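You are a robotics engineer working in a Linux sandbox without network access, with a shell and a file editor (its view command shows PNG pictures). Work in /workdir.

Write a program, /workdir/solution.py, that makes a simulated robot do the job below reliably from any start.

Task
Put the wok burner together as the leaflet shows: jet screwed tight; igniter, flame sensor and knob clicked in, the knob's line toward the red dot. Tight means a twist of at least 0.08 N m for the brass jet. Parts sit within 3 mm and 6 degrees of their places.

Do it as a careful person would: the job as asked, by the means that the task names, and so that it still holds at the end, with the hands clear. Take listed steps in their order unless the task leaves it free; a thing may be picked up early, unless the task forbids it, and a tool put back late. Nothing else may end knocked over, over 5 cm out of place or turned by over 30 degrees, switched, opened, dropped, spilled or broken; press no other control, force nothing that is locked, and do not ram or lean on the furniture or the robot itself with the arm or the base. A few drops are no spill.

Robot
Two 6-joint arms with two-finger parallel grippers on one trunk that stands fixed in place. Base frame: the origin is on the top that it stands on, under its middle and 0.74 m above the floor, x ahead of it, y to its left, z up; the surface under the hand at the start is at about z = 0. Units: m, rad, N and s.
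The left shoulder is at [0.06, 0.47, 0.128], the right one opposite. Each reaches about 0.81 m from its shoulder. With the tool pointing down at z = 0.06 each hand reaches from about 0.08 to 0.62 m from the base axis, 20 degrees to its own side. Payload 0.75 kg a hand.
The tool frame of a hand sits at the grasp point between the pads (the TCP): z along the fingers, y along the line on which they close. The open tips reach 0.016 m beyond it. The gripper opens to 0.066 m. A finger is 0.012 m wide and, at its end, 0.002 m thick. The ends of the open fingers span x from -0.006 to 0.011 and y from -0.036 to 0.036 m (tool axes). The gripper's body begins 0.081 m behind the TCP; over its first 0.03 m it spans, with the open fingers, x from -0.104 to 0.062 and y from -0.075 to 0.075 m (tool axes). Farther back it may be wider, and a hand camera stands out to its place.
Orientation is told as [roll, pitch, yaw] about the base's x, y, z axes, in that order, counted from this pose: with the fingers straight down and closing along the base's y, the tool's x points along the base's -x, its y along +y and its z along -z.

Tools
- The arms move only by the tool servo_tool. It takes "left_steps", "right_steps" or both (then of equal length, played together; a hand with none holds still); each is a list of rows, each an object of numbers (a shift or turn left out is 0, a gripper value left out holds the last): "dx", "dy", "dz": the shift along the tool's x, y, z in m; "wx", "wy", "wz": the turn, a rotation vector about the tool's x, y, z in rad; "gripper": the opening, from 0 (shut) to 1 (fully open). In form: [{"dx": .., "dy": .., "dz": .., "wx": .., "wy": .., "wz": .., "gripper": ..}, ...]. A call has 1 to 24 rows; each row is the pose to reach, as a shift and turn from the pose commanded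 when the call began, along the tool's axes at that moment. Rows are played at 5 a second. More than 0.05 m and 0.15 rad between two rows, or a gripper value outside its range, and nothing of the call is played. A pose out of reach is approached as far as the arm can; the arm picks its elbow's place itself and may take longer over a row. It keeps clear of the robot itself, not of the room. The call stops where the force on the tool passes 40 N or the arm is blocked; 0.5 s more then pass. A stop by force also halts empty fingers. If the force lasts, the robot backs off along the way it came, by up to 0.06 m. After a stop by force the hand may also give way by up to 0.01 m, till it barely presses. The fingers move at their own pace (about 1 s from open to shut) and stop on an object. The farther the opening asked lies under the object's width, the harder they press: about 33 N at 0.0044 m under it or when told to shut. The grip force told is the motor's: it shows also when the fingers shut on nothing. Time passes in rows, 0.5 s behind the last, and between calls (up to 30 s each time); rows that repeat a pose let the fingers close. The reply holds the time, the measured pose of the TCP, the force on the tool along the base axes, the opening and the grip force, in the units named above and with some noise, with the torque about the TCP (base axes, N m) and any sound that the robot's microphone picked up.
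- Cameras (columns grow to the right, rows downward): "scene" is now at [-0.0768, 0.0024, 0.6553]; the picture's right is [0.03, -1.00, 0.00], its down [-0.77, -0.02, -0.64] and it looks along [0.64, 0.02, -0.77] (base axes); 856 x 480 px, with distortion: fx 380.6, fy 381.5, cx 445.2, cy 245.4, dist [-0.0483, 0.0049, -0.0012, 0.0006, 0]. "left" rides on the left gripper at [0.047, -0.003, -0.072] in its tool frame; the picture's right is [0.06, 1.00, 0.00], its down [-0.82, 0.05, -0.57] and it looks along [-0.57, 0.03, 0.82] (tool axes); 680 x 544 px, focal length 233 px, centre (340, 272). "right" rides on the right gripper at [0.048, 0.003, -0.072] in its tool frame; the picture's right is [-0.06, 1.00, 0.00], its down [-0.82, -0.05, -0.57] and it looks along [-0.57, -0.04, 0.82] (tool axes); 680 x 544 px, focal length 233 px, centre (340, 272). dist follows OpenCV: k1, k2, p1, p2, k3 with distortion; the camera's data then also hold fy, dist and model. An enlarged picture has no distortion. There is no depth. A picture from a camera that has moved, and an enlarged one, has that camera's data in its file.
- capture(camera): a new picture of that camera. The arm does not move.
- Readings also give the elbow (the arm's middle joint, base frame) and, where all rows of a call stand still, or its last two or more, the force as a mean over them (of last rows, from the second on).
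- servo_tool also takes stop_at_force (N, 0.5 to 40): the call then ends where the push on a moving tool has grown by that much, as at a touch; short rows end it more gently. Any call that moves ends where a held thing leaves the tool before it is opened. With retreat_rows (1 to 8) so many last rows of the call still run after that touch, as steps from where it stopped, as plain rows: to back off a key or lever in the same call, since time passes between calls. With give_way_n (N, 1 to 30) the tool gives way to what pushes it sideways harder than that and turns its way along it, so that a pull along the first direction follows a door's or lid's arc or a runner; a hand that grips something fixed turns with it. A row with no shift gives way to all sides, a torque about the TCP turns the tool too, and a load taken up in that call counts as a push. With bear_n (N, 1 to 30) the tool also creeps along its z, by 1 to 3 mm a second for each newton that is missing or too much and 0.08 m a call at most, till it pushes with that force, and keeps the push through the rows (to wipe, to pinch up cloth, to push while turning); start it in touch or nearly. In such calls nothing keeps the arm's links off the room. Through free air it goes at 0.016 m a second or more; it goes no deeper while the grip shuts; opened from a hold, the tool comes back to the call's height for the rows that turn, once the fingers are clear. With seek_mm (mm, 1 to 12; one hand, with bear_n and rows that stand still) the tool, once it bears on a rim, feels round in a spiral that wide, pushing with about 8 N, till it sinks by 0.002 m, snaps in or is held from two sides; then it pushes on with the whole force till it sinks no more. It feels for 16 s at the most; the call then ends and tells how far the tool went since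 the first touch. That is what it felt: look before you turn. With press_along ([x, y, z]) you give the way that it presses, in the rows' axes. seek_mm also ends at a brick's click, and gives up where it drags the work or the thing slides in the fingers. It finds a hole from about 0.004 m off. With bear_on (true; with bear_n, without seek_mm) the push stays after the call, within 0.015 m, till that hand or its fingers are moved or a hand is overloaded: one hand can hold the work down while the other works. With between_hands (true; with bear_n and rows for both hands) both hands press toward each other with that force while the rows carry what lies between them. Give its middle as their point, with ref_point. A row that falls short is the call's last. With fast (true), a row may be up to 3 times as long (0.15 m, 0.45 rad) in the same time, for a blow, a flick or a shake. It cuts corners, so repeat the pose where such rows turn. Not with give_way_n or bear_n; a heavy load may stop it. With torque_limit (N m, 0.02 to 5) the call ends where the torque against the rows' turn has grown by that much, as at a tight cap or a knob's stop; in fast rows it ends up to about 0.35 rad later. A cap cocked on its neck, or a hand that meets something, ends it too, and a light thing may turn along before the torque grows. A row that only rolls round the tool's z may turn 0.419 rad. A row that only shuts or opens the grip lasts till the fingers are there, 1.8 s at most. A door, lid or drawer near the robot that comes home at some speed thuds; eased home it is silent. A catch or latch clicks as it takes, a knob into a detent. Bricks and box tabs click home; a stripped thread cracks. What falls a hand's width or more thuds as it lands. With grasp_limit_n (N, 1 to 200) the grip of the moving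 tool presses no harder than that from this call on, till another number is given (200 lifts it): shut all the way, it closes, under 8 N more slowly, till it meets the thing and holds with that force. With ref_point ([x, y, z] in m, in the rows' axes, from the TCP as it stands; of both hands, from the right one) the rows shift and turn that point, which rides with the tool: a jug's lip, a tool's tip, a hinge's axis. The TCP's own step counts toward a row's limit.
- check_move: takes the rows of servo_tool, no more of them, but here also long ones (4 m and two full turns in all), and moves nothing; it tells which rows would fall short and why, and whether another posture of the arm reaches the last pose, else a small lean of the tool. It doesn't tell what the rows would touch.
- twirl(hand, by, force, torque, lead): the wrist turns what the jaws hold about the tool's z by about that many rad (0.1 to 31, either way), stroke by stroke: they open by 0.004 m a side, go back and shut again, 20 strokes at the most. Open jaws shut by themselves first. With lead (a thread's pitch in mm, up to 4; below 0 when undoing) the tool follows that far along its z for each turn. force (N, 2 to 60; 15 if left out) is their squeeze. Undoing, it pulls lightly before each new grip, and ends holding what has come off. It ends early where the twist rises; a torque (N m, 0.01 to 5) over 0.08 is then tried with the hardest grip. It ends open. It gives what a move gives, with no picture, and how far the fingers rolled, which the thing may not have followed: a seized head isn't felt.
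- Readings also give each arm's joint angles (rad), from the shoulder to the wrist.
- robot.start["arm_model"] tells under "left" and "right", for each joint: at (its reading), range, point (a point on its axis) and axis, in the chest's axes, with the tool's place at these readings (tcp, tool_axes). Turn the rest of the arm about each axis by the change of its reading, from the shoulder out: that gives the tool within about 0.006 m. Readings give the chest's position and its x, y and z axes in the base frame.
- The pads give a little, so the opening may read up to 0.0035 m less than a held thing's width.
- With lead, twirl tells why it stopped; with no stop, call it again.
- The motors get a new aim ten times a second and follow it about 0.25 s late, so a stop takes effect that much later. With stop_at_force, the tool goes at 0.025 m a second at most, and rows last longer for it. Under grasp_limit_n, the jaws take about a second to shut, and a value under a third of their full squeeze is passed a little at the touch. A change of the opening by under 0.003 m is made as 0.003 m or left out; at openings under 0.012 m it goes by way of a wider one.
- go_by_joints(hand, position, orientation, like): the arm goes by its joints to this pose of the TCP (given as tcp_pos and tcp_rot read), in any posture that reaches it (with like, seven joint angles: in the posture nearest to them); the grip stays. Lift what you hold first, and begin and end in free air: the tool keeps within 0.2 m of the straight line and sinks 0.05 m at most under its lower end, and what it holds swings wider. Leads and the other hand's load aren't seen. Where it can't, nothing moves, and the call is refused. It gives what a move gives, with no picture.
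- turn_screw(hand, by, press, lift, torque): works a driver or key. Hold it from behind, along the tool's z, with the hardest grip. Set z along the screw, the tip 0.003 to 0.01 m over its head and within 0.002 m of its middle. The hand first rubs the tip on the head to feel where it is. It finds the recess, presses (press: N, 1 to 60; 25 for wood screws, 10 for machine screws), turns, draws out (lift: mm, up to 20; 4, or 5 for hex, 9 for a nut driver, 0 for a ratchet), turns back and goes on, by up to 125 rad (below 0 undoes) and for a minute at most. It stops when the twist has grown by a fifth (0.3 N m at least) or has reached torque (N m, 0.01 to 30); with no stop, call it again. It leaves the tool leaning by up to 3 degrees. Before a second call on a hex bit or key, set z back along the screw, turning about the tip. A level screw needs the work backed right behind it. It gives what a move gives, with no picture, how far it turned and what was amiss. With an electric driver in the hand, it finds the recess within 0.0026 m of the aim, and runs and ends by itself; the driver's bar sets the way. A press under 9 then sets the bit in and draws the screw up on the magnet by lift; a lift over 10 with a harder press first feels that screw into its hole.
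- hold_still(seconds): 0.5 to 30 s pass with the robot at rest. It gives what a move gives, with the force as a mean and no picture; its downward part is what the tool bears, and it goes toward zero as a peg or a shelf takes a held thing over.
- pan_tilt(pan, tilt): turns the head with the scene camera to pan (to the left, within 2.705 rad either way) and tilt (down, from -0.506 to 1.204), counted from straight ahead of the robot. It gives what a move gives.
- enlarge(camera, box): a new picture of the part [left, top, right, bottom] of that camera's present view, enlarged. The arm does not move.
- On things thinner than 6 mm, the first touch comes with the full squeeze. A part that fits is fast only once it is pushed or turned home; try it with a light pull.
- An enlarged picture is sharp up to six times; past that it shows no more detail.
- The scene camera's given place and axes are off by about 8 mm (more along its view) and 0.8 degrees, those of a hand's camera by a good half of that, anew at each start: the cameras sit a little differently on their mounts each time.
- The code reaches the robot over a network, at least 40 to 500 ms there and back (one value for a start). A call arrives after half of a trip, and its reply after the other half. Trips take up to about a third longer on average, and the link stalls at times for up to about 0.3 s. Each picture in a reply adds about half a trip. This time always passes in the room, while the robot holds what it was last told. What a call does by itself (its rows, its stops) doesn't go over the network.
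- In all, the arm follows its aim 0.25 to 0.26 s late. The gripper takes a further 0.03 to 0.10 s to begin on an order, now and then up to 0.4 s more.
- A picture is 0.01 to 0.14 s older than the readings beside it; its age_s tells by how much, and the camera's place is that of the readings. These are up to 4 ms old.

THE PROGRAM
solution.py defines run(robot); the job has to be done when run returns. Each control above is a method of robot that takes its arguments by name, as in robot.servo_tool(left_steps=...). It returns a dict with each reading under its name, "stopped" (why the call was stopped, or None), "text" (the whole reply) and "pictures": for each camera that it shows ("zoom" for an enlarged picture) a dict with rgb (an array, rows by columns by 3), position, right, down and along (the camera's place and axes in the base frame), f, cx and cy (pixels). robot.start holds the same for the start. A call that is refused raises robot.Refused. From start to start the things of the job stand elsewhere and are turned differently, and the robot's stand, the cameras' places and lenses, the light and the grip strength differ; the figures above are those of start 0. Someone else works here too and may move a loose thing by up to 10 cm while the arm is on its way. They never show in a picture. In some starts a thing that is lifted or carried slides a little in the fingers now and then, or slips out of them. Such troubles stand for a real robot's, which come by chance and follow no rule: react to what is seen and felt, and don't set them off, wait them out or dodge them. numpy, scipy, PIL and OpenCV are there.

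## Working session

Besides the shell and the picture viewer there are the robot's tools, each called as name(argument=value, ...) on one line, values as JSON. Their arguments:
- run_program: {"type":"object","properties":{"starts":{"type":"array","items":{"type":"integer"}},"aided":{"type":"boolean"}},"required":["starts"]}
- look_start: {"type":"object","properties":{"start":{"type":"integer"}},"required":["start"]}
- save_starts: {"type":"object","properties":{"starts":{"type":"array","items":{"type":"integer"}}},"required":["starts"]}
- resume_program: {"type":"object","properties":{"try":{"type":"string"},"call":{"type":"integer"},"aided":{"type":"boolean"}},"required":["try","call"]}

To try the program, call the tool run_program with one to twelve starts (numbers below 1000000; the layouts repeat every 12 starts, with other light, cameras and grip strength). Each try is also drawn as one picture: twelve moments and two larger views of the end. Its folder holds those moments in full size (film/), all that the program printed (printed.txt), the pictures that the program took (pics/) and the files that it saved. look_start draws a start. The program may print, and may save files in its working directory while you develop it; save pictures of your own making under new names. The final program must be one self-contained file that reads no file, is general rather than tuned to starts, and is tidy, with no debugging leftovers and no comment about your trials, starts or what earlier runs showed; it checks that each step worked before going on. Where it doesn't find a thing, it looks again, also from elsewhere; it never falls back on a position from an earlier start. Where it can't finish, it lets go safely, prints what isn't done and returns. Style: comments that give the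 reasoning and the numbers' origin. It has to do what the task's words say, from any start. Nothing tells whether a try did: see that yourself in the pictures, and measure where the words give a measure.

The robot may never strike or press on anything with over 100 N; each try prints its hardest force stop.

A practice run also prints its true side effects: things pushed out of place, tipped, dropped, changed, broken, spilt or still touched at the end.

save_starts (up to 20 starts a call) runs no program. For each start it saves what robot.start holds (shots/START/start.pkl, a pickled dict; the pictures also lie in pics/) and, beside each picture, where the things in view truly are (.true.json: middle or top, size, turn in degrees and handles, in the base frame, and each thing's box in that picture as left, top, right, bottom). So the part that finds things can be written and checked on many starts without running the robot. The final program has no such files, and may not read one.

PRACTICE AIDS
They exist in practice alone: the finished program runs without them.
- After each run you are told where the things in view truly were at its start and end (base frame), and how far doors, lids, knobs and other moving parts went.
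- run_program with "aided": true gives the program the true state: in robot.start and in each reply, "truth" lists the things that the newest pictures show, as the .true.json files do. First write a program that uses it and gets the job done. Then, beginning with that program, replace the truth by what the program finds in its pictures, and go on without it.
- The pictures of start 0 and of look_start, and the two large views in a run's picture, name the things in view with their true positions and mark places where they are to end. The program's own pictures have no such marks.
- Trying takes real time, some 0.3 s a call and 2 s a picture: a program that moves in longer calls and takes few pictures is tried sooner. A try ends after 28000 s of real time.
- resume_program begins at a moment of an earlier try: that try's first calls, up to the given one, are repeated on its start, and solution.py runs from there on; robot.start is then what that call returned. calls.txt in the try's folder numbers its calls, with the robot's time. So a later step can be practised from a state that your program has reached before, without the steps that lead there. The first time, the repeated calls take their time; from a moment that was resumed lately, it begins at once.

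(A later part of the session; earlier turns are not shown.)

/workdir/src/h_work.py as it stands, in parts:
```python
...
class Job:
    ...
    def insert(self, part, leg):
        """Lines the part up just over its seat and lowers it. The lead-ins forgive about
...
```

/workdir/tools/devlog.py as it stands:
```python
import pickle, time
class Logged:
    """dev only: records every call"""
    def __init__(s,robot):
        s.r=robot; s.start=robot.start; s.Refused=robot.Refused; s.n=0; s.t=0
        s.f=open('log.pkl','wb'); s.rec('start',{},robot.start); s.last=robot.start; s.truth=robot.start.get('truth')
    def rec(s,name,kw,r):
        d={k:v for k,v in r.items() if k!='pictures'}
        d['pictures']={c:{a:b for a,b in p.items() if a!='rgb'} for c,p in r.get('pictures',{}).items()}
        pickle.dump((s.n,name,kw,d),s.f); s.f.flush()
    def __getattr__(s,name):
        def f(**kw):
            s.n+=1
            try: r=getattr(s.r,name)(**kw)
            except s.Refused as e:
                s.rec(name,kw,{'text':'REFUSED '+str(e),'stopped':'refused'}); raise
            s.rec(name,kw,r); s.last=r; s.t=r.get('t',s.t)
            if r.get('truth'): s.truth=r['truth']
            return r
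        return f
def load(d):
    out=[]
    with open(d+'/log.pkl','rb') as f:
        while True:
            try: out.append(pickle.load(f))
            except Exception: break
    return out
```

View /tmp/a.png

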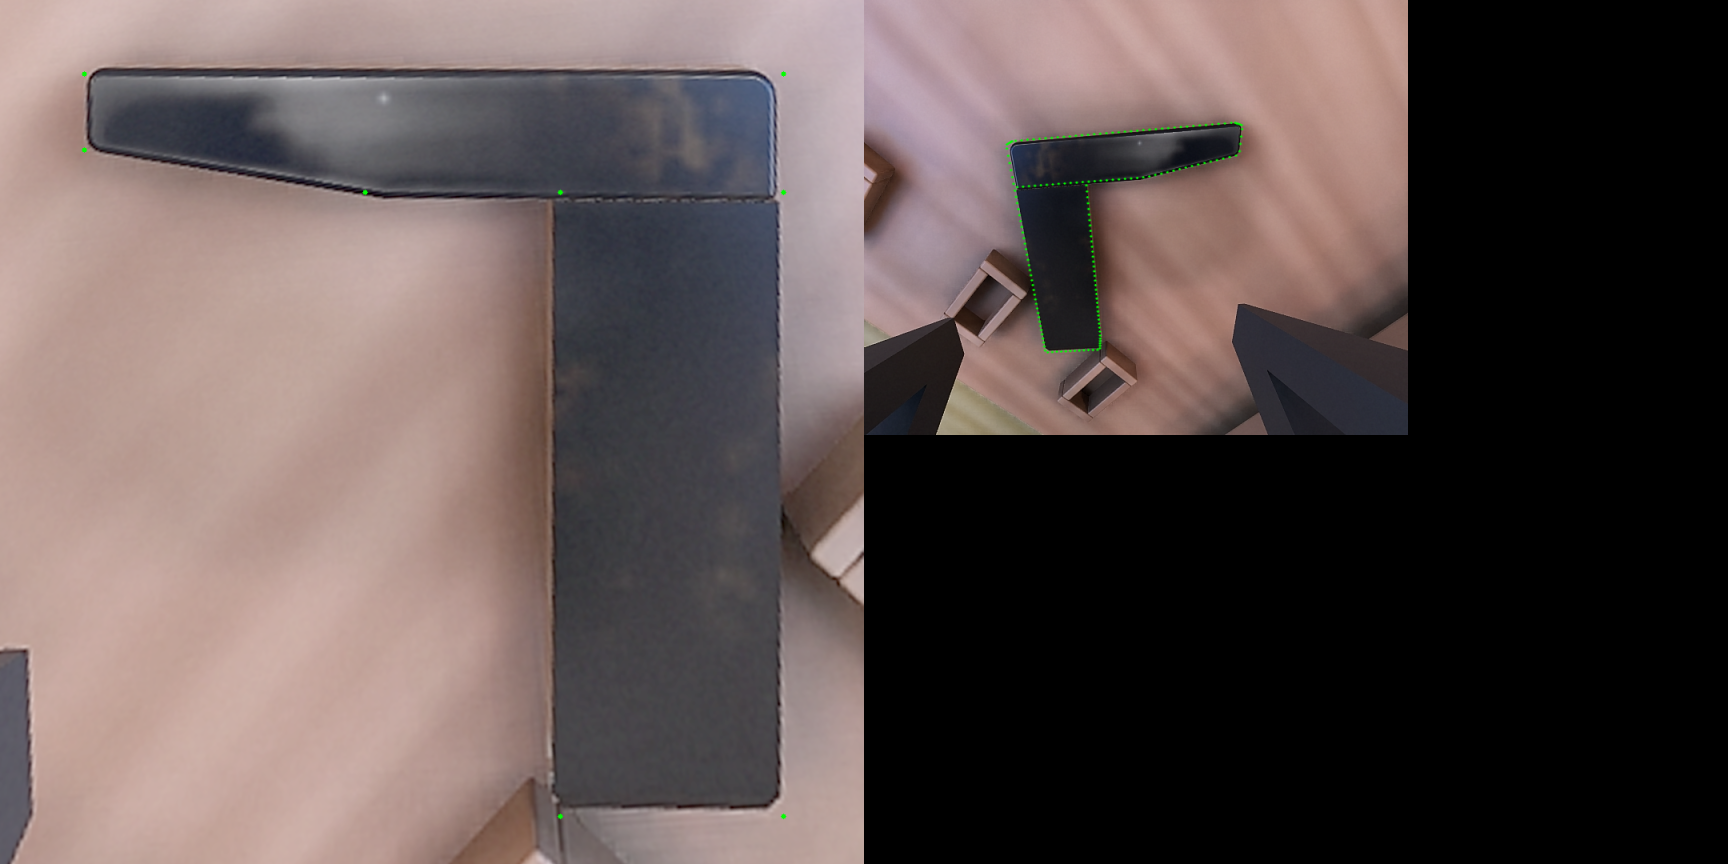

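```bash
cd /workdir && python3 - <<'E'
import sys; sys.path.insert(0,'tools')
from devlog import load
L=load('runs/027_start154')
for t in L[0][3]['truth']: print(t)
E
python3 - <<'E'
from PIL import Image
import glob
print(glob.glob('/workdir/pics/*')[:30])
E
```

```text
{'name': 'grey mixing tube', 'centre': [0.22, 0.256, 0.022], 'size': [0.052, 0.052, 0.026], 'yaw': -13.0, 'tilt': 0, 'foot_top_z': [0.009, 0.035]}
{'name': 'grey burner head', 'centre': [0.449, 0.295, 0.021], 'size': [0.112, 0.112, 0.024], 'yaw': -92.0, 'tilt': 0, 'foot_top_z': [0.009, 0.033]}
{'name': 'large brass flame ring', 'centre': [0.497, 0.463, 0.016], 'size': [0.112, 0.112, 0.013], 'yaw': 180.0, 'tilt': 0, 'foot_top_z': [0.009, 0.022]}
{'name': 'black cover ring', 'centre': [0.336, 0.485, 0.015], 'size': [0.116, 0.116, 0.012], 'yaw': 33.0, 'tilt': 0, 'foot_top_z': [0.009, 0.021]}
{'name': 'small brass crown', 'centre': [0.328, -0.116, 0.018], 'size': [0.042, 0.042, 0.018], 'yaw': -92.0, 'tilt': 0, 'foot_top_z': [0.009, 0.027]}
{'name': 'black centre disc', 'centre': [0.366, -0.202, 0.016], 'size': [0.046, 0.046, 0.014], 'yaw': 148.0, 'tilt': 0, 'foot_top_z': [0.009, 0.023]}
{'name': 'black pan support arm', 'centre': [0.458, -0.111, 0.048], 'size': [0.074, 0.01, 0.078], 'yaw': -2.0, 'tilt': 0, 'foot_top_z': [0.009, 0.087]}
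{'name': 'black pan support arm', 'centre': [0.456, -0.171, 0.048], 'size': [0.074, 0.01, 0.078], 'yaw': -2.0, 'tilt': 0, 'foot_top_z': [0.009, 0.087]}
{'name': 'black pan support arm', 'centre': [0.454, -0.231, 0.048], 'size': [0.074, 0.01, 0.078], 'yaw': -2.0, 'tilt': 0, 'foot_top_z': [0.009, 0.087]}
{'name': 'black pan support arm', 'centre': [0.451, -0.291, 0.048], 'size': [0.074, 0.01, 0.078], 'yaw': -2.0, 'tilt': 0, 'foot_top_z': [0.009, 0.087]}
{'name': 'green bezel', 'centre': [0.326, -0.291, 0.02], 'size': [0.046, 0.046, 0.005], 'yaw': -92.0, 'tilt': 0, 'foot_top_z': [0.017, 0.022]}
{'name': 'brass jet', 'centre': [0.16, -0.088, 0.006], 'size': [0.018, 0.018, 0.017], 'yaw': -130.0, 'tilt': 0, 'foot_top_z': [-0.003, 0.014]}
{'name': 'white igniter', 'centre': [0.179, -0.18, 0.003], 'size': [0.012, 0.012, 0.041], 'yaw': -68.0, 'tilt': 90, 'foot_top_z': [-0.003, 0.009]}
{'name': 'copper flame sensor', 'centre': [0.209, -0.363, 0.003], 'size': [0.012, 0.012, 0.041], 'yaw': -47.0, 'tilt': 90, 'foot_top_z': [-0.003, 0.009]}
{'name': 'black control knob', 'centre': [0.163, -0.311, 0.008], 'size': [0.034, 0.034, 0.022], 'yaw': 105.0, 'tilt': 0, 'foot_top_z': [-0.003, 0.019]}
{'name': 'steel burner base', 'centre': [0.37, 0.083, 0.041], 'size': [0.25, 0.275, 0.064], 'yaw': -92.0, 'tilt': 0, 'foot_top_z': [0.009, 0.073]}
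[]
```

```bash
cd /workdir && ls && wc -l src/* && cat src/_head.txt src/a_geom.py src/b_vision.py
```

```text
bak
pics
runs
shots
solution.py
src
start0
tools
     7 src/_head.txt
   306 src/a_geom.py
   237 src/b_vision.py
   176 src/c_shapes.py
   432 src/d_arm.py
   306 src/e_find.py
   235 src/f_plan.py
   224 src/g_see.py
   337 src/h_work.py
    12 src/z_run.py
  2272 total
"""Puts the wok burner together as its leaflet shows.

The arms' readings are off by several mm and degrees, while the parts fit to about half a mm.
So all is done by sight. Models of the burner, the parts and the fingers are fitted to the edges
in the pictures; that finds the parts, corrects the arms' models and checks each step. A planner
picks the hand, the grip and, where one grip won't do, a place to set the part down in between.
"""
import collections
import contextlib
import copy
import functools
import itertools
import re

import cv2
import numpy as np
from scipy import ndimage, sparse
from scipy.linalg import block_diag
from scipy.spatial import ConvexHull
from scipy.spatial.distance import cdist
from scipy.spatial.transform import Rotation

MM = 1e-3
DEG = np.pi / 180
X, Y, Z = np.eye(3)


# ----------------------------------------------------------------------------- poses
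# A pose is a 4 x 4 matrix. A twist is a shift and a rotation vector, in that order.

def unit(v):
    v = np.asarray(v, float)
    return v / (np.linalg.norm(v, axis=-1, keepdims=True) + 1e-12)


def length(v):
    return float(np.linalg.norm(v))


def angle_between(a, b):
    return float(np.arccos(np.clip(unit(a) @ unit(b), -1, 1)))


def wrap(angle, period=2 * np.pi):
    return (angle + period / 2) % period - period / 2


def heading(angle):
    return np.array([np.cos(angle), np.sin(angle), 0.0])


def bearing(v):
    return float(np.arctan2(v[1], v[0]))


def turn(vector):
    return cv2.Rodrigues(np.asarray(vector, float))[0]


def turn_vector(matrix):
    return Rotation.from_matrix(matrix).as_rotvec()


def turn_onto(a, b):
    """The smallest rotation that takes direction a to direction b."""
    axis = np.cross(a, b)
    if length(axis) < 1e-9:
        axis = np.cross(a, X if abs(a[0]) < 0.9 else Y)
    return turn(unit(axis) * angle_between(a, b))


def around(centre, radius):
    """Points on a ball: what an enlarged picture has to take in."""
    return centre + radius * unit(list(itertools.product((-1, 0, 1), repeat=3)))


def sample(points, count):
    return points[np.linspace(0, len(points) - 1, count).astype(int)]


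def pose(position=(0, 0, 0), rotation=np.eye(3)):
    T = np.eye(4)
    T[:3, :3], T[:3, 3] = rotation, position
    return T


def inverse(T):
    return np.linalg.inv(T)


def carry(T, points):
    return np.asarray(points, float) @ T[:3, :3].T + T[:3, 3]


def shifted(T, shift):
    return pose(shift) @ T


def levelled(T, height):
    return pose(np.r_[T[:2, 3], height], turn(bearing(T[:3, 0]) * Z))


def motion(twist, pivot):
    """The rigid motion that turns about pivot and then shifts."""
    R = turn(twist[3:])
    return pose(pivot - R @ pivot + twist[:3], R)


def twist_of(M, pivot):
    return np.r_[carry(M, pivot) - pivot, turn_vector(M[:3, :3])]


def twist_between(A, B):
    return twist_of(B @ inverse(A), A[:3, 3])


# ----------------------------------------------------------------------------- solids
# Every thing is a few turned or flat-faced solids. A solid tells which of its edges can
# show from a point of view, and where it cuts a ray; that is all that the vision needs.

CREASE = np.cos(25 * DEG)   # faces that meet more flatly than this show no edge


class Turned:
    """A solid of revolution. The profile (radius, height; mm) runs counter-clockwise."""

    def __init__(self, profile, at=(0, 0)):
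        self.a = np.array(profile, float) * MM
        self.b = np.roll(self.a, -1, axis=0)
        self.at = np.r_[at, 0] * MM
        self.normal = unit((self.b - self.a)[:, ::-1] * [1, -1])
        radius, low, high = self.a[:, 0].max(), self.a[:, 1].min(), self.a[:, 1].max()
        self.middle = self.at + Z * (low + high) / 2
        self.reach = np.hypot(radius, (high - low) / 2)

    def edges(self, eye, spacing):
        """Lists (points, tangents, outward); outward is zero except on the outline."""
        eye = eye - self.at
        found = []
        for (r, z), end, before, after in zip(self.a, self.b, np.roll(self.normal, 1, 0),
                                              self.normal):
            if r > 0:
                angles = np.linspace(0, 2 * np.pi, max(10, int(2 * np.pi * r / spacing)), False)
                radial = np.c_[np.cos(angles), np.sin(angles), 0 * angles]
                sight = np.c_[radial @ eye - r, np.full(len(angles), eye[2] - z)]
                one, two = sight @ before > 0, sight @ after > 0
                outline = (one != two) & (before[0] * after[1] > before[1] * after[0])
                keep = outline | (one & two & (before @ after < CREASE))
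                out = (radial * (before + after)[0] + Z * (before + after)[1]) * outline[:, None]
                tangent = radial[:, [1, 0, 2]] * [-1, 1, 0]
                found.append(((self.at + r * radial + z * Z)[keep], tangent[keep], out[keep]))
            if abs(after[0]) > 0.2 and r + end[0] > 0:
                # The two lines along which the sight grazes a cylinder or cone.
                cosine = (r - after[1] / after[0] * (eye[2] - z)) / (length(eye[:2]) + 1e-9)
                count = int(length(end - (r, z)) / spacing + 0.5)
                if abs(cosine) < 1 and count:
                    share = (np.arange(count)[:, None] + 0.5) / count
                    for side in (1, -1):
                        radial = heading(bearing(eye) + side * np.arccos(cosine))
                        p, q = r * radial + z * Z, end[0] * radial + end[1] * Z
                        found.append((self.at + p + share * (q - p), unit(q - p) + 0 * share,
                                      after[0] * radial + after[1] * Z + 0 * share))
        return found

    def cut(self, origins, rays):
        """How far along each ray its first crossing of the surface lies (inf: none)."""
        o, d = (origins - self.at)[:, :, None], rays[:, :, None]
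        (r0, z0), (r1, z1) = self.a.T, self.b.T
        level = z0 == z1
        with np.errstate(all="ignore"):
            t = (z0[level] - o[:, 2]) / d[:, 2]
            r = np.hypot(o[:, 0] + t * d[:, 0], o[:, 1] + t * d[:, 1])
            cuts = [np.where((t > 0) & ((r - r0[level]) * (r - r1[level]) <= 0), t, np.inf)]
            r0, z0, r1, z1 = (v[~level & (r0 + r1 > 0)] for v in (r0, z0, r1, z1))
            slope = (r1 - r0) / (z1 - z0)
            start, rate = r0 + slope * (o[:, 2] - z0), slope * d[:, 2]
            a = d[:, 0] ** 2 + d[:, 1] ** 2 - rate ** 2
            b = o[:, 0] * d[:, 0] + o[:, 1] * d[:, 1] - start * rate
            root = np.sqrt(b * b - a * (o[:, 0] ** 2 + o[:, 1] ** 2 - start ** 2))
            for t in ((-b - root) / a, (-b + root) / a):
                z = o[:, 2] + t * d[:, 2]
                cuts.append(np.where((t > 0) & ((z - z0) * (z - z1) <= 0), t, np.inf))
        return np.hstack(cuts).min(1)

    def distance(self, points):
        """Distance from the surface, below zero inside."""
        p = points - self.at
        p = np.c_[np.hypot(p[:, 0], p[:, 1]), p[:, 2]][:, None] - self.a
        side = self.b - self.a
        share = np.clip((p * side).sum(2) / (side * side).sum(1), 0, 1)
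        gaps = np.linalg.norm(p - share[..., None] * side, axis=2)
        spans = (p[..., 1] >= 0) != (p[..., 1] >= side[:, 1])
        before = (p[..., 0] * side[:, 1] < p[..., 1] * side[:, 0]) == (side[:, 1] > 0)
        inside = (spans & before).sum(1) % 2
        return gaps[:, self.a[:, 0] + self.b[:, 0] > 0].min(1) * (1 - 2 * inside)

    def surface(self, spacing):
        circles = []
        for a, b in zip(self.a, self.b):
            for r, z in np.linspace(a, b, int(length(b - a) / spacing) + 1, False):
                angles = np.linspace(0, 2 * np.pi, int(2 * np.pi * r / spacing) + 4, False)
                if r > 0:
                    circles.append(np.c_[r * np.cos(angles), r * np.sin(angles), z + 0 * angles])
        return np.vstack(circles) + self.at


class Block:
    """The convex hull of some corners (mm)."""

    def __init__(self, corners, creases=True):
        self.corners = np.array(corners, float) * MM
        hull = ConvexHull(self.corners)
        self.planes = np.unique(hull.equations.round(7), axis=0)
        self.middle = self.corners.mean(0)
        self.reach = np.linalg.norm(self.corners - self.middle, axis=1).max()
        self.triangles = self.corners[hull.simplices]
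        self.lines = []
        for i, neighbours in enumerate(hull.neighbors):
            for k, j in enumerate(neighbours):
                one, two = hull.equations[[i, j], :3]
                if i < j and one @ two < 0.99999:
                    p, q = self.corners[np.delete(hull.simplices[i], k)]
                    self.lines.append((p, q, one, two, creases and one @ two < CREASE))

    def edges(self, eye, spacing):
        found = []
        for p, q, one, two, sharp in self.lines:
            facing = int(one @ (eye - p) > 0) + int(two @ (eye - p) > 0)
            count = int(length(q - p) / spacing + 0.5)
            if count and (facing == 1 or (facing == 2 and sharp)):
                share = (np.arange(count)[:, None] + 0.5) / count
                found.append((p + share * (q - p), unit(q - p) + 0 * share,
                              (one + two) * (facing == 1) + 0 * share))
        return found

    def cut(self, origins, rays):
        rate = rays @ self.planes[:, :3].T + 1e-15
        t = -(origins @ self.planes[:, :3].T + self.planes[:, 3]) / rate
        enter = np.where(rate < 0, t, 0).max(1).clip(0)
        leave = np.where(rate > 0, t, np.inf).min(1)
        return np.where(enter < leave, enter, np.inf)

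    def distance(self, points):
        return (points @ self.planes[:, :3].T + self.planes[:, 3]).max(1)

    def surface(self, spacing):
        points = [self.corners]
        points += [np.linspace(p, q, int(length(q - p) / spacing) + 2) for p, q, *_ in self.lines]
        for triangle in self.triangles:
            n = int(np.ptp(triangle, axis=0).max() / spacing) + 1
            shares = [(i, j, n - i - j) for i in range(n + 1) for j in range(n + 1 - i)]
            points.append(np.array(shares) @ triangle / n)
        points = np.vstack(points)
        first = np.unique((points / spacing).round(), axis=0, return_index=True)[1]
        return points[np.union1d(first, np.arange(len(self.corners)))]


def box(xs, ys, zs, angle=0.0, **kind):
    return Block(np.array(list(itertools.product(xs, ys, zs))) @ turn(angle * Z).T, **kind)


class Body:
    """Solids that move as one, and where they are."""

    def __init__(self, solids, T=None, spacing=1.5 * MM):
        self.solids, self.T, self.spacing = solids, T, spacing
        self.middles = np.array([solid.middle for solid in solids])
        self.reaches = np.array([solid.reach for solid in solids])

    def at(self, T):
        twin = copy.copy(self)
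        twin.T = T
        return twin

    def surface(self, spacing):
        return np.vstack([solid.surface(spacing) for solid in self.solids])

    def edges(self, eye):
        eye = carry(inverse(self.T), eye)
        found = [e for solid in self.solids for e in solid.edges(eye, self.spacing)]
        points, tangents, outward = (np.vstack(column) for column in zip(*found))
        R = self.T[:3, :3]
        return carry(self.T, points), tangents @ R.T, outward @ R.T

    def cut(self, origins, rays):
        """For unit rays: the distance to the first surface."""
        origins, rays = carry(inverse(self.T), origins) + 0 * rays, rays @ self.T[:3, :3]
        along = (self.middles @ rays.T - (origins * rays).sum(1)).clip(0)
        passes = cdist(self.middles, origins, "sqeuclidean") - along ** 2
        near = passes <= 1.01 * self.reaches[:, None] ** 2
        first = np.full(len(rays), np.inf)
        for k in np.flatnonzero(near.any(1)):
            some = near[k]
            first[some] = np.minimum(first[some], self.solids[k].cut(origins[some], rays[some]))
        return first

    def distance(self, points, limit):
        """Distance of each point from the body, as far as it is under the limit."""
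        points = carry(inverse(self.T), points)
        near = cdist(self.middles, points) < self.reaches[:, None] + limit
        least = np.full(len(points), limit)
        for k in np.flatnonzero(near.any(1)):
            some = near[k]
            least[some] = np.minimum(least[some], self.solids[k].distance(points[some]))
        return least


def first_cut(bodies, origins, rays):
    return np.min([body.cut(origins, rays) for body in bodies], axis=0)


def distances(bodies, points, limit=0.05):
    return np.min([body.distance(points, limit) for body in bodies], axis=0)
# ----------------------------------------------------------------------------- pictures

DIRECTIONS = 8      # edge directions that are told apart in the coarse search
EDGE = 0.045        # slope of the log colour per pixel at which an edge counts half


def camera_pose(picture):
    axes = np.c_[picture["right"], picture["down"], picture["along"]]
    return pose(picture["position"], Rotation.from_matrix(axes).as_matrix())


class View:
    """A picture without distortion and the best known pose T of its camera."""

    def __init__(self, picture, T):
        self.rgb, self.f, self.T = np.asarray(picture["rgb"]), picture["f"], T
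        # The cameras count from the corner of the first pixel, arrays from its middle.
        self.centre = np.array([picture["cx"], picture["cy"]]) - 0.5
        self.size = np.array(self.rgb.shape[1::-1])
        # In logarithms an edge is as strong in the shade as in the light; the added
        # constant keeps the grain of black areas down.
        self.levels = [np.log(cv2.GaussianBlur(self.rgb.astype(np.float32), (0, 0), 0.8) + 30)]
        self.responses = {}

    @property
    def eye(self):
        return self.T[:3, 3]

    def level(self, k):
        """The picture halved k times."""
        while len(self.levels) <= k:
            self.levels.append(cv2.pyrDown(self.levels[-1]))
        return self.levels[k]

    def project(self, points):
        local = carry(inverse(self.T), points)
        depth = np.maximum(local[..., 2], 1e-4)
        return self.f * local[..., :2] / depth[..., None] + self.centre, depth

    def rays(self, pixels):
        flat = (np.atleast_2d(pixels) - self.centre) / self.f
        return unit(np.c_[flat, np.ones(len(flat))]) @ self.T[:3, :3].T

    def shows(self, points, margin=3):
        pixels, depth = self.project(points)
        return (depth > 0.02) & ((pixels > margin) & (pixels < self.size - 1 - margin)).all(-1)

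    def response(self, k):
        """For each direction a map from 0 to 1: is there an edge with that normal close by?"""
        if k not in self.responses:
            gx, gy = (cv2.Sobel(self.level(k), -1, *d, scale=1 / 8) for d in ((1, 0), (0, 1)))
            xx, yy, xy = (gx * gx).sum(2), (gy * gy).sum(2), (gx * gy).sum(2)
            maps = []
            for angle in np.arange(DIRECTIONS) * 2 * np.pi / DIRECTIONS:
                match = (float(np.cos(angle)) * (xx - yy) + float(np.sin(angle)) * 2 * xy)
                match = (match / (xx + yy + EDGE ** 2)).clip(0) ** 2
                match[[0, -1]], match[:, [0, -1]] = 0, 0
                maps.append(match)
            self.responses[k] = np.array(maps)
        return self.responses[k]


class Lens:
    """Takes whole or enlarged pictures with one camera."""

    def __init__(self, robot, name):
        self.robot, self.name = robot, name
        self.frame = View(robot.start["pictures"][name], None)

    def shoot(self, T, points=None):
        """With points: enlarged till they just fit, as seen from camera pose T, by six at most."""
        if points is None:
            return self.robot.capture(camera=self.name)["pictures"][self.name]
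        self.frame.T, size = T, self.frame.size
        pixels = self.frame.project(points)[0].clip(0, size)
        half = size * np.clip((np.ptp(pixels, axis=0) / size).max(), 1 / 6, 1) / 2
        middle = ((pixels.min(0) + pixels.max(0)) / 2).clip(half, size - half)
        area = np.r_[middle - half, middle + half].round().astype(int).tolist()
        return self.robot.enlarge(camera=self.name, box=area)["pictures"]["zoom"]


class Trace:
    """The edges of some bodies as one view should show them, and how they move in it
    when the bodies move by a twist about the pivot."""

    def __init__(self, view, bodies, blockers, pivot):
        self.view = view
        parts = [body.edges(view.eye) for body in bodies]
        points, tangents, outward = (np.vstack(column) for column in zip(*parts))
        keep = np.flatnonzero(view.shows(points))
        for body in list(bodies) + list(blockers):
            rays = unit(view.eye - points[keep])
            # Started a little off the surface, or an edge would hide itself.
            starts = points[keep] + 0.3 * MM * rays + 0.05 * MM * outward[keep]
            # The last 35 mm before a hand's camera are its own housing.
            free = np.linalg.norm(view.eye - starts, axis=1) - 35 * MM
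            keep = keep[body.cut(starts, rays) > free]
        self.points, self.tangents, self.outward = points[keep], tangents[keep], outward[keep]
        # An edge counts by its length in the picture. An outline nearly always shows;
        # whether a crease does is up to the light.
        lengths = np.linalg.norm(np.cross(self.tangents, unit(self.points - view.eye)), axis=1)
        self.weights = lengths * np.where(self.outward.any(1), 1, 0.35) + 1e-6
        self.place(np.eye(4), pivot)

    def place(self, M, pivot):
        view, points = self.view, carry(M, self.points)
        self.pixels, depth = view.project(points)
        self.scale = view.f / depth
        right, down, along = view.T[:3, :3].T
        flat = (self.pixels - view.centre) / view.f
        by_shift = (np.array([right, down]) - flat[..., None] * along) * self.scale[:, None, None]
        by_turn = np.cross((points - carry(M, pivot))[:, None], by_shift)
        self.rates = np.concatenate([by_shift, by_turn], axis=2)
        tangents = np.einsum("nij,nj->ni", by_shift, self.tangents @ M[:3, :3].T)
        self.normals = unit(tangents[:, ::-1] * [1, -1])

    def scores(self, twists, grain, most=250):
        """For each twist the share of edge points that land within about grain (m) of an
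        edge of their own direction."""
        some = np.linspace(0, len(self.points) - 1, min(most, len(self.points))).astype(int)
        k = int(np.clip(np.round(np.log2(np.median(self.scale) * grain / 1.5)), 0, 4))
        maps = self.view.response(k)
        normals = self.normals[some]
        direction = np.round(np.arctan2(normals[:, 1], normals[:, 0]) / np.pi * DIRECTIONS)
        pixels = self.pixels[some, :, None] + self.rates[some] @ twists.T
        u, v = (pixels / 2 ** k + 0.5).astype(np.int32).transpose(1, 0, 2)
        found = maps[direction.astype(int)[:, None] % DIRECTIONS,
                     v.clip(0, maps.shape[1] - 1), u.clip(0, maps.shape[2] - 1)]
        return self.weights[some] @ found / self.weights[some].sum()

    def measure(self, reach):
        """Looks along each point's normal for the likeliest edge within about reach (m).
        Gives its offset and the reach in pixels, and its strength from 0 to 1."""
        reach = np.maximum(self.scale * reach, 1.0)
        k = int(np.clip(np.log2(np.median(reach) / 2.5), 0, 3))
        steps = np.arange(-12, 13)
        sideways = self.normals[:, ::-1] * [1, -1]
        strips = []
        for side in (-1.5, 0, 1.5):
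            at = ((self.pixels / 2 ** k + side * sideways)[:, None]
                  + steps[:, None] * self.normals[:, None]).astype(np.float32)
            strips.append(cv2.remap(self.view.level(k), at[..., 0], at[..., 1],
                                    cv2.INTER_LINEAR, borderMode=cv2.BORDER_REPLICATE))
        mean = sum(strips) / 3
        across = np.linalg.norm(mean[:, 3:-1] - mean[:, 1:-3], axis=2) / 2
        lengthwise = np.linalg.norm(strips[2] - strips[0], axis=2)[:, 2:-2] / 3
        # The place is taken from the plain values: logarithms would push it to the dark side.
        slope = np.linalg.norm(np.exp(mean[:, 2:]) - np.exp(mean[:, :-2]), axis=2)
        before, here, after = slope[:, :-2], slope[:, 1:-1], slope[:, 2:]
        peak = (here >= before) & (here > after)
        between = 0.5 * (after - before) / np.maximum(2 * here - before - after, 1e-9) * peak
        offsets = (steps[2:-2] + between) * 2 ** k
        strength = peak * across ** 2 / (across ** 2 + 4 * lengthwise ** 2 + EDGE ** 2)
        best = (strength * np.exp(-0.5 * (offsets / reach[:, None]) ** 2)).argmax(1)
        rows = np.arange(len(best))
        return offsets[rows, best], reach, strength[rows, best]


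def spread(shift, tilt, spin=None, axes=np.eye(3)):
    """How unsure a pose is: a matrix that makes twists of unit normal noise."""
    tilt = np.broadcast_to(tilt, 2)
    S = np.zeros((6, 6))
    S[:3, :3] = axes * np.broadcast_to(shift, 3)
    S[3:, 3:] = axes * np.r_[tilt, tilt[0] if spin is None else spin]
    return S


class Fit:
    """Moves some bodies as one until their edges lie on those in the views.

    M is that motion, support the share of the visible edges that were found, and
    cover the covariance of the twist that is left about the pivot."""

    def __init__(self, views, bodies, blockers, pivot, unsure, grain=2 * MM, search=True):
        self.pivot, self.unsure = pivot, unsure
        self.M, self.support, self.count = np.eye(4), 0.0, 0
        self.cover = unsure @ unsure.T
        traces = self.trace(views, bodies, blockers)
        if not traces:
            return
        starts = self.search(traces, grain) if search else [np.eye(4)]
        tried = [self.refine(traces, M, grain * np.array([1, 0.7, 0.5, 0.3])) for M in starts]
        self.M = max(tried, key=lambda result: result[1])[0]
        self.traces = self.trace(views, bodies, blockers)
        if self.traces:
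            reaches = np.geomspace(max(grain / 2, 0.4 * MM), 0.25 * MM, 6)
            self.M, self.support, self.cover = self.refine(self.traces, self.M, reaches)
            self.count = sum(len(trace.points) for trace in self.traces)

    def trace(self, views, bodies, blockers):
        """The edges that show after the motion so far, carried back to before it."""
        moved, back = [body.at(self.M @ body.T) for body in bodies], inverse(self.M)
        traces = [Trace(view, moved, blockers, self.pivot) for view in views]
        for trace in traces:
            trace.points = carry(back, trace.points)
            trace.tangents = trace.tangents @ self.M[:3, :3]
        return [trace for trace in traces if len(trace.points) >= 8]

    def search(self, traces, grain, count=2500, rounds=4, kept=4):
        """Tries random twists, breeds the best, and gives a few that differ."""
        random = np.random.default_rng(0)
        shares = np.sqrt([len(trace.points) for trace in traces])
        swarm = random.normal(size=(count, 6))
        for k in range(rounds):
            twists = swarm @ self.unsure.T
            coarse = grain * (2 if k < 2 else 1)
            merit = shares @ [trace.scores(twists, coarse) for trace in traces] / shares.sum()
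            order = np.argsort(0.002 * (swarm ** 2).sum(1) - merit)
            parents = swarm[order[:40]]
            swarm = np.repeat(parents, count // 80, axis=0)
            swarm = np.r_[parents, swarm + 0.4 * 0.55 ** k * random.normal(size=swarm.shape)]
        moves = np.vstack([trace.rates / trace.scale[:, None, None] for trace in traces])[::5]
        chosen = [np.zeros(6)]
        for twist in twists[order[:150]]:
            if len(chosen) < kept and all(
                    np.sqrt(((moves @ (twist - other)) ** 2).sum(1).mean()) > grain / 2
                    for other in chosen):
                chosen.append(twist)
        return [motion(twist, self.pivot) for twist in chosen]

    def refine(self, traces, M, reaches):
        """Least squares on the distances to the nearest edges, with a shrinking reach."""
        prior = np.linalg.inv(self.unsure @ self.unsure.T)
        for reach in reaches:
            H, g, found = prior.copy(), -prior @ twist_of(M, self.pivot), []
            for trace in traces:
                trace.place(M, self.pivot)
                offset, pixels, strength = trace.measure(reach)
                found.append(strength * np.exp(-0.5 * (offset / pixels) ** 2))
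                J = np.einsum("ni,nij->nj", trace.normals, trace.rates)
                weighted = J.T * (found[-1] * strength / pixels ** 2)
                H, g = H + weighted @ J, g + weighted @ offset
            M = motion(np.linalg.solve(H, g), carry(M, self.pivot)) @ M
        weights = np.concatenate([trace.weights for trace in traces])
        return M, float(np.average(np.concatenate(found), weights=weights)), np.linalg.inv(H)
```

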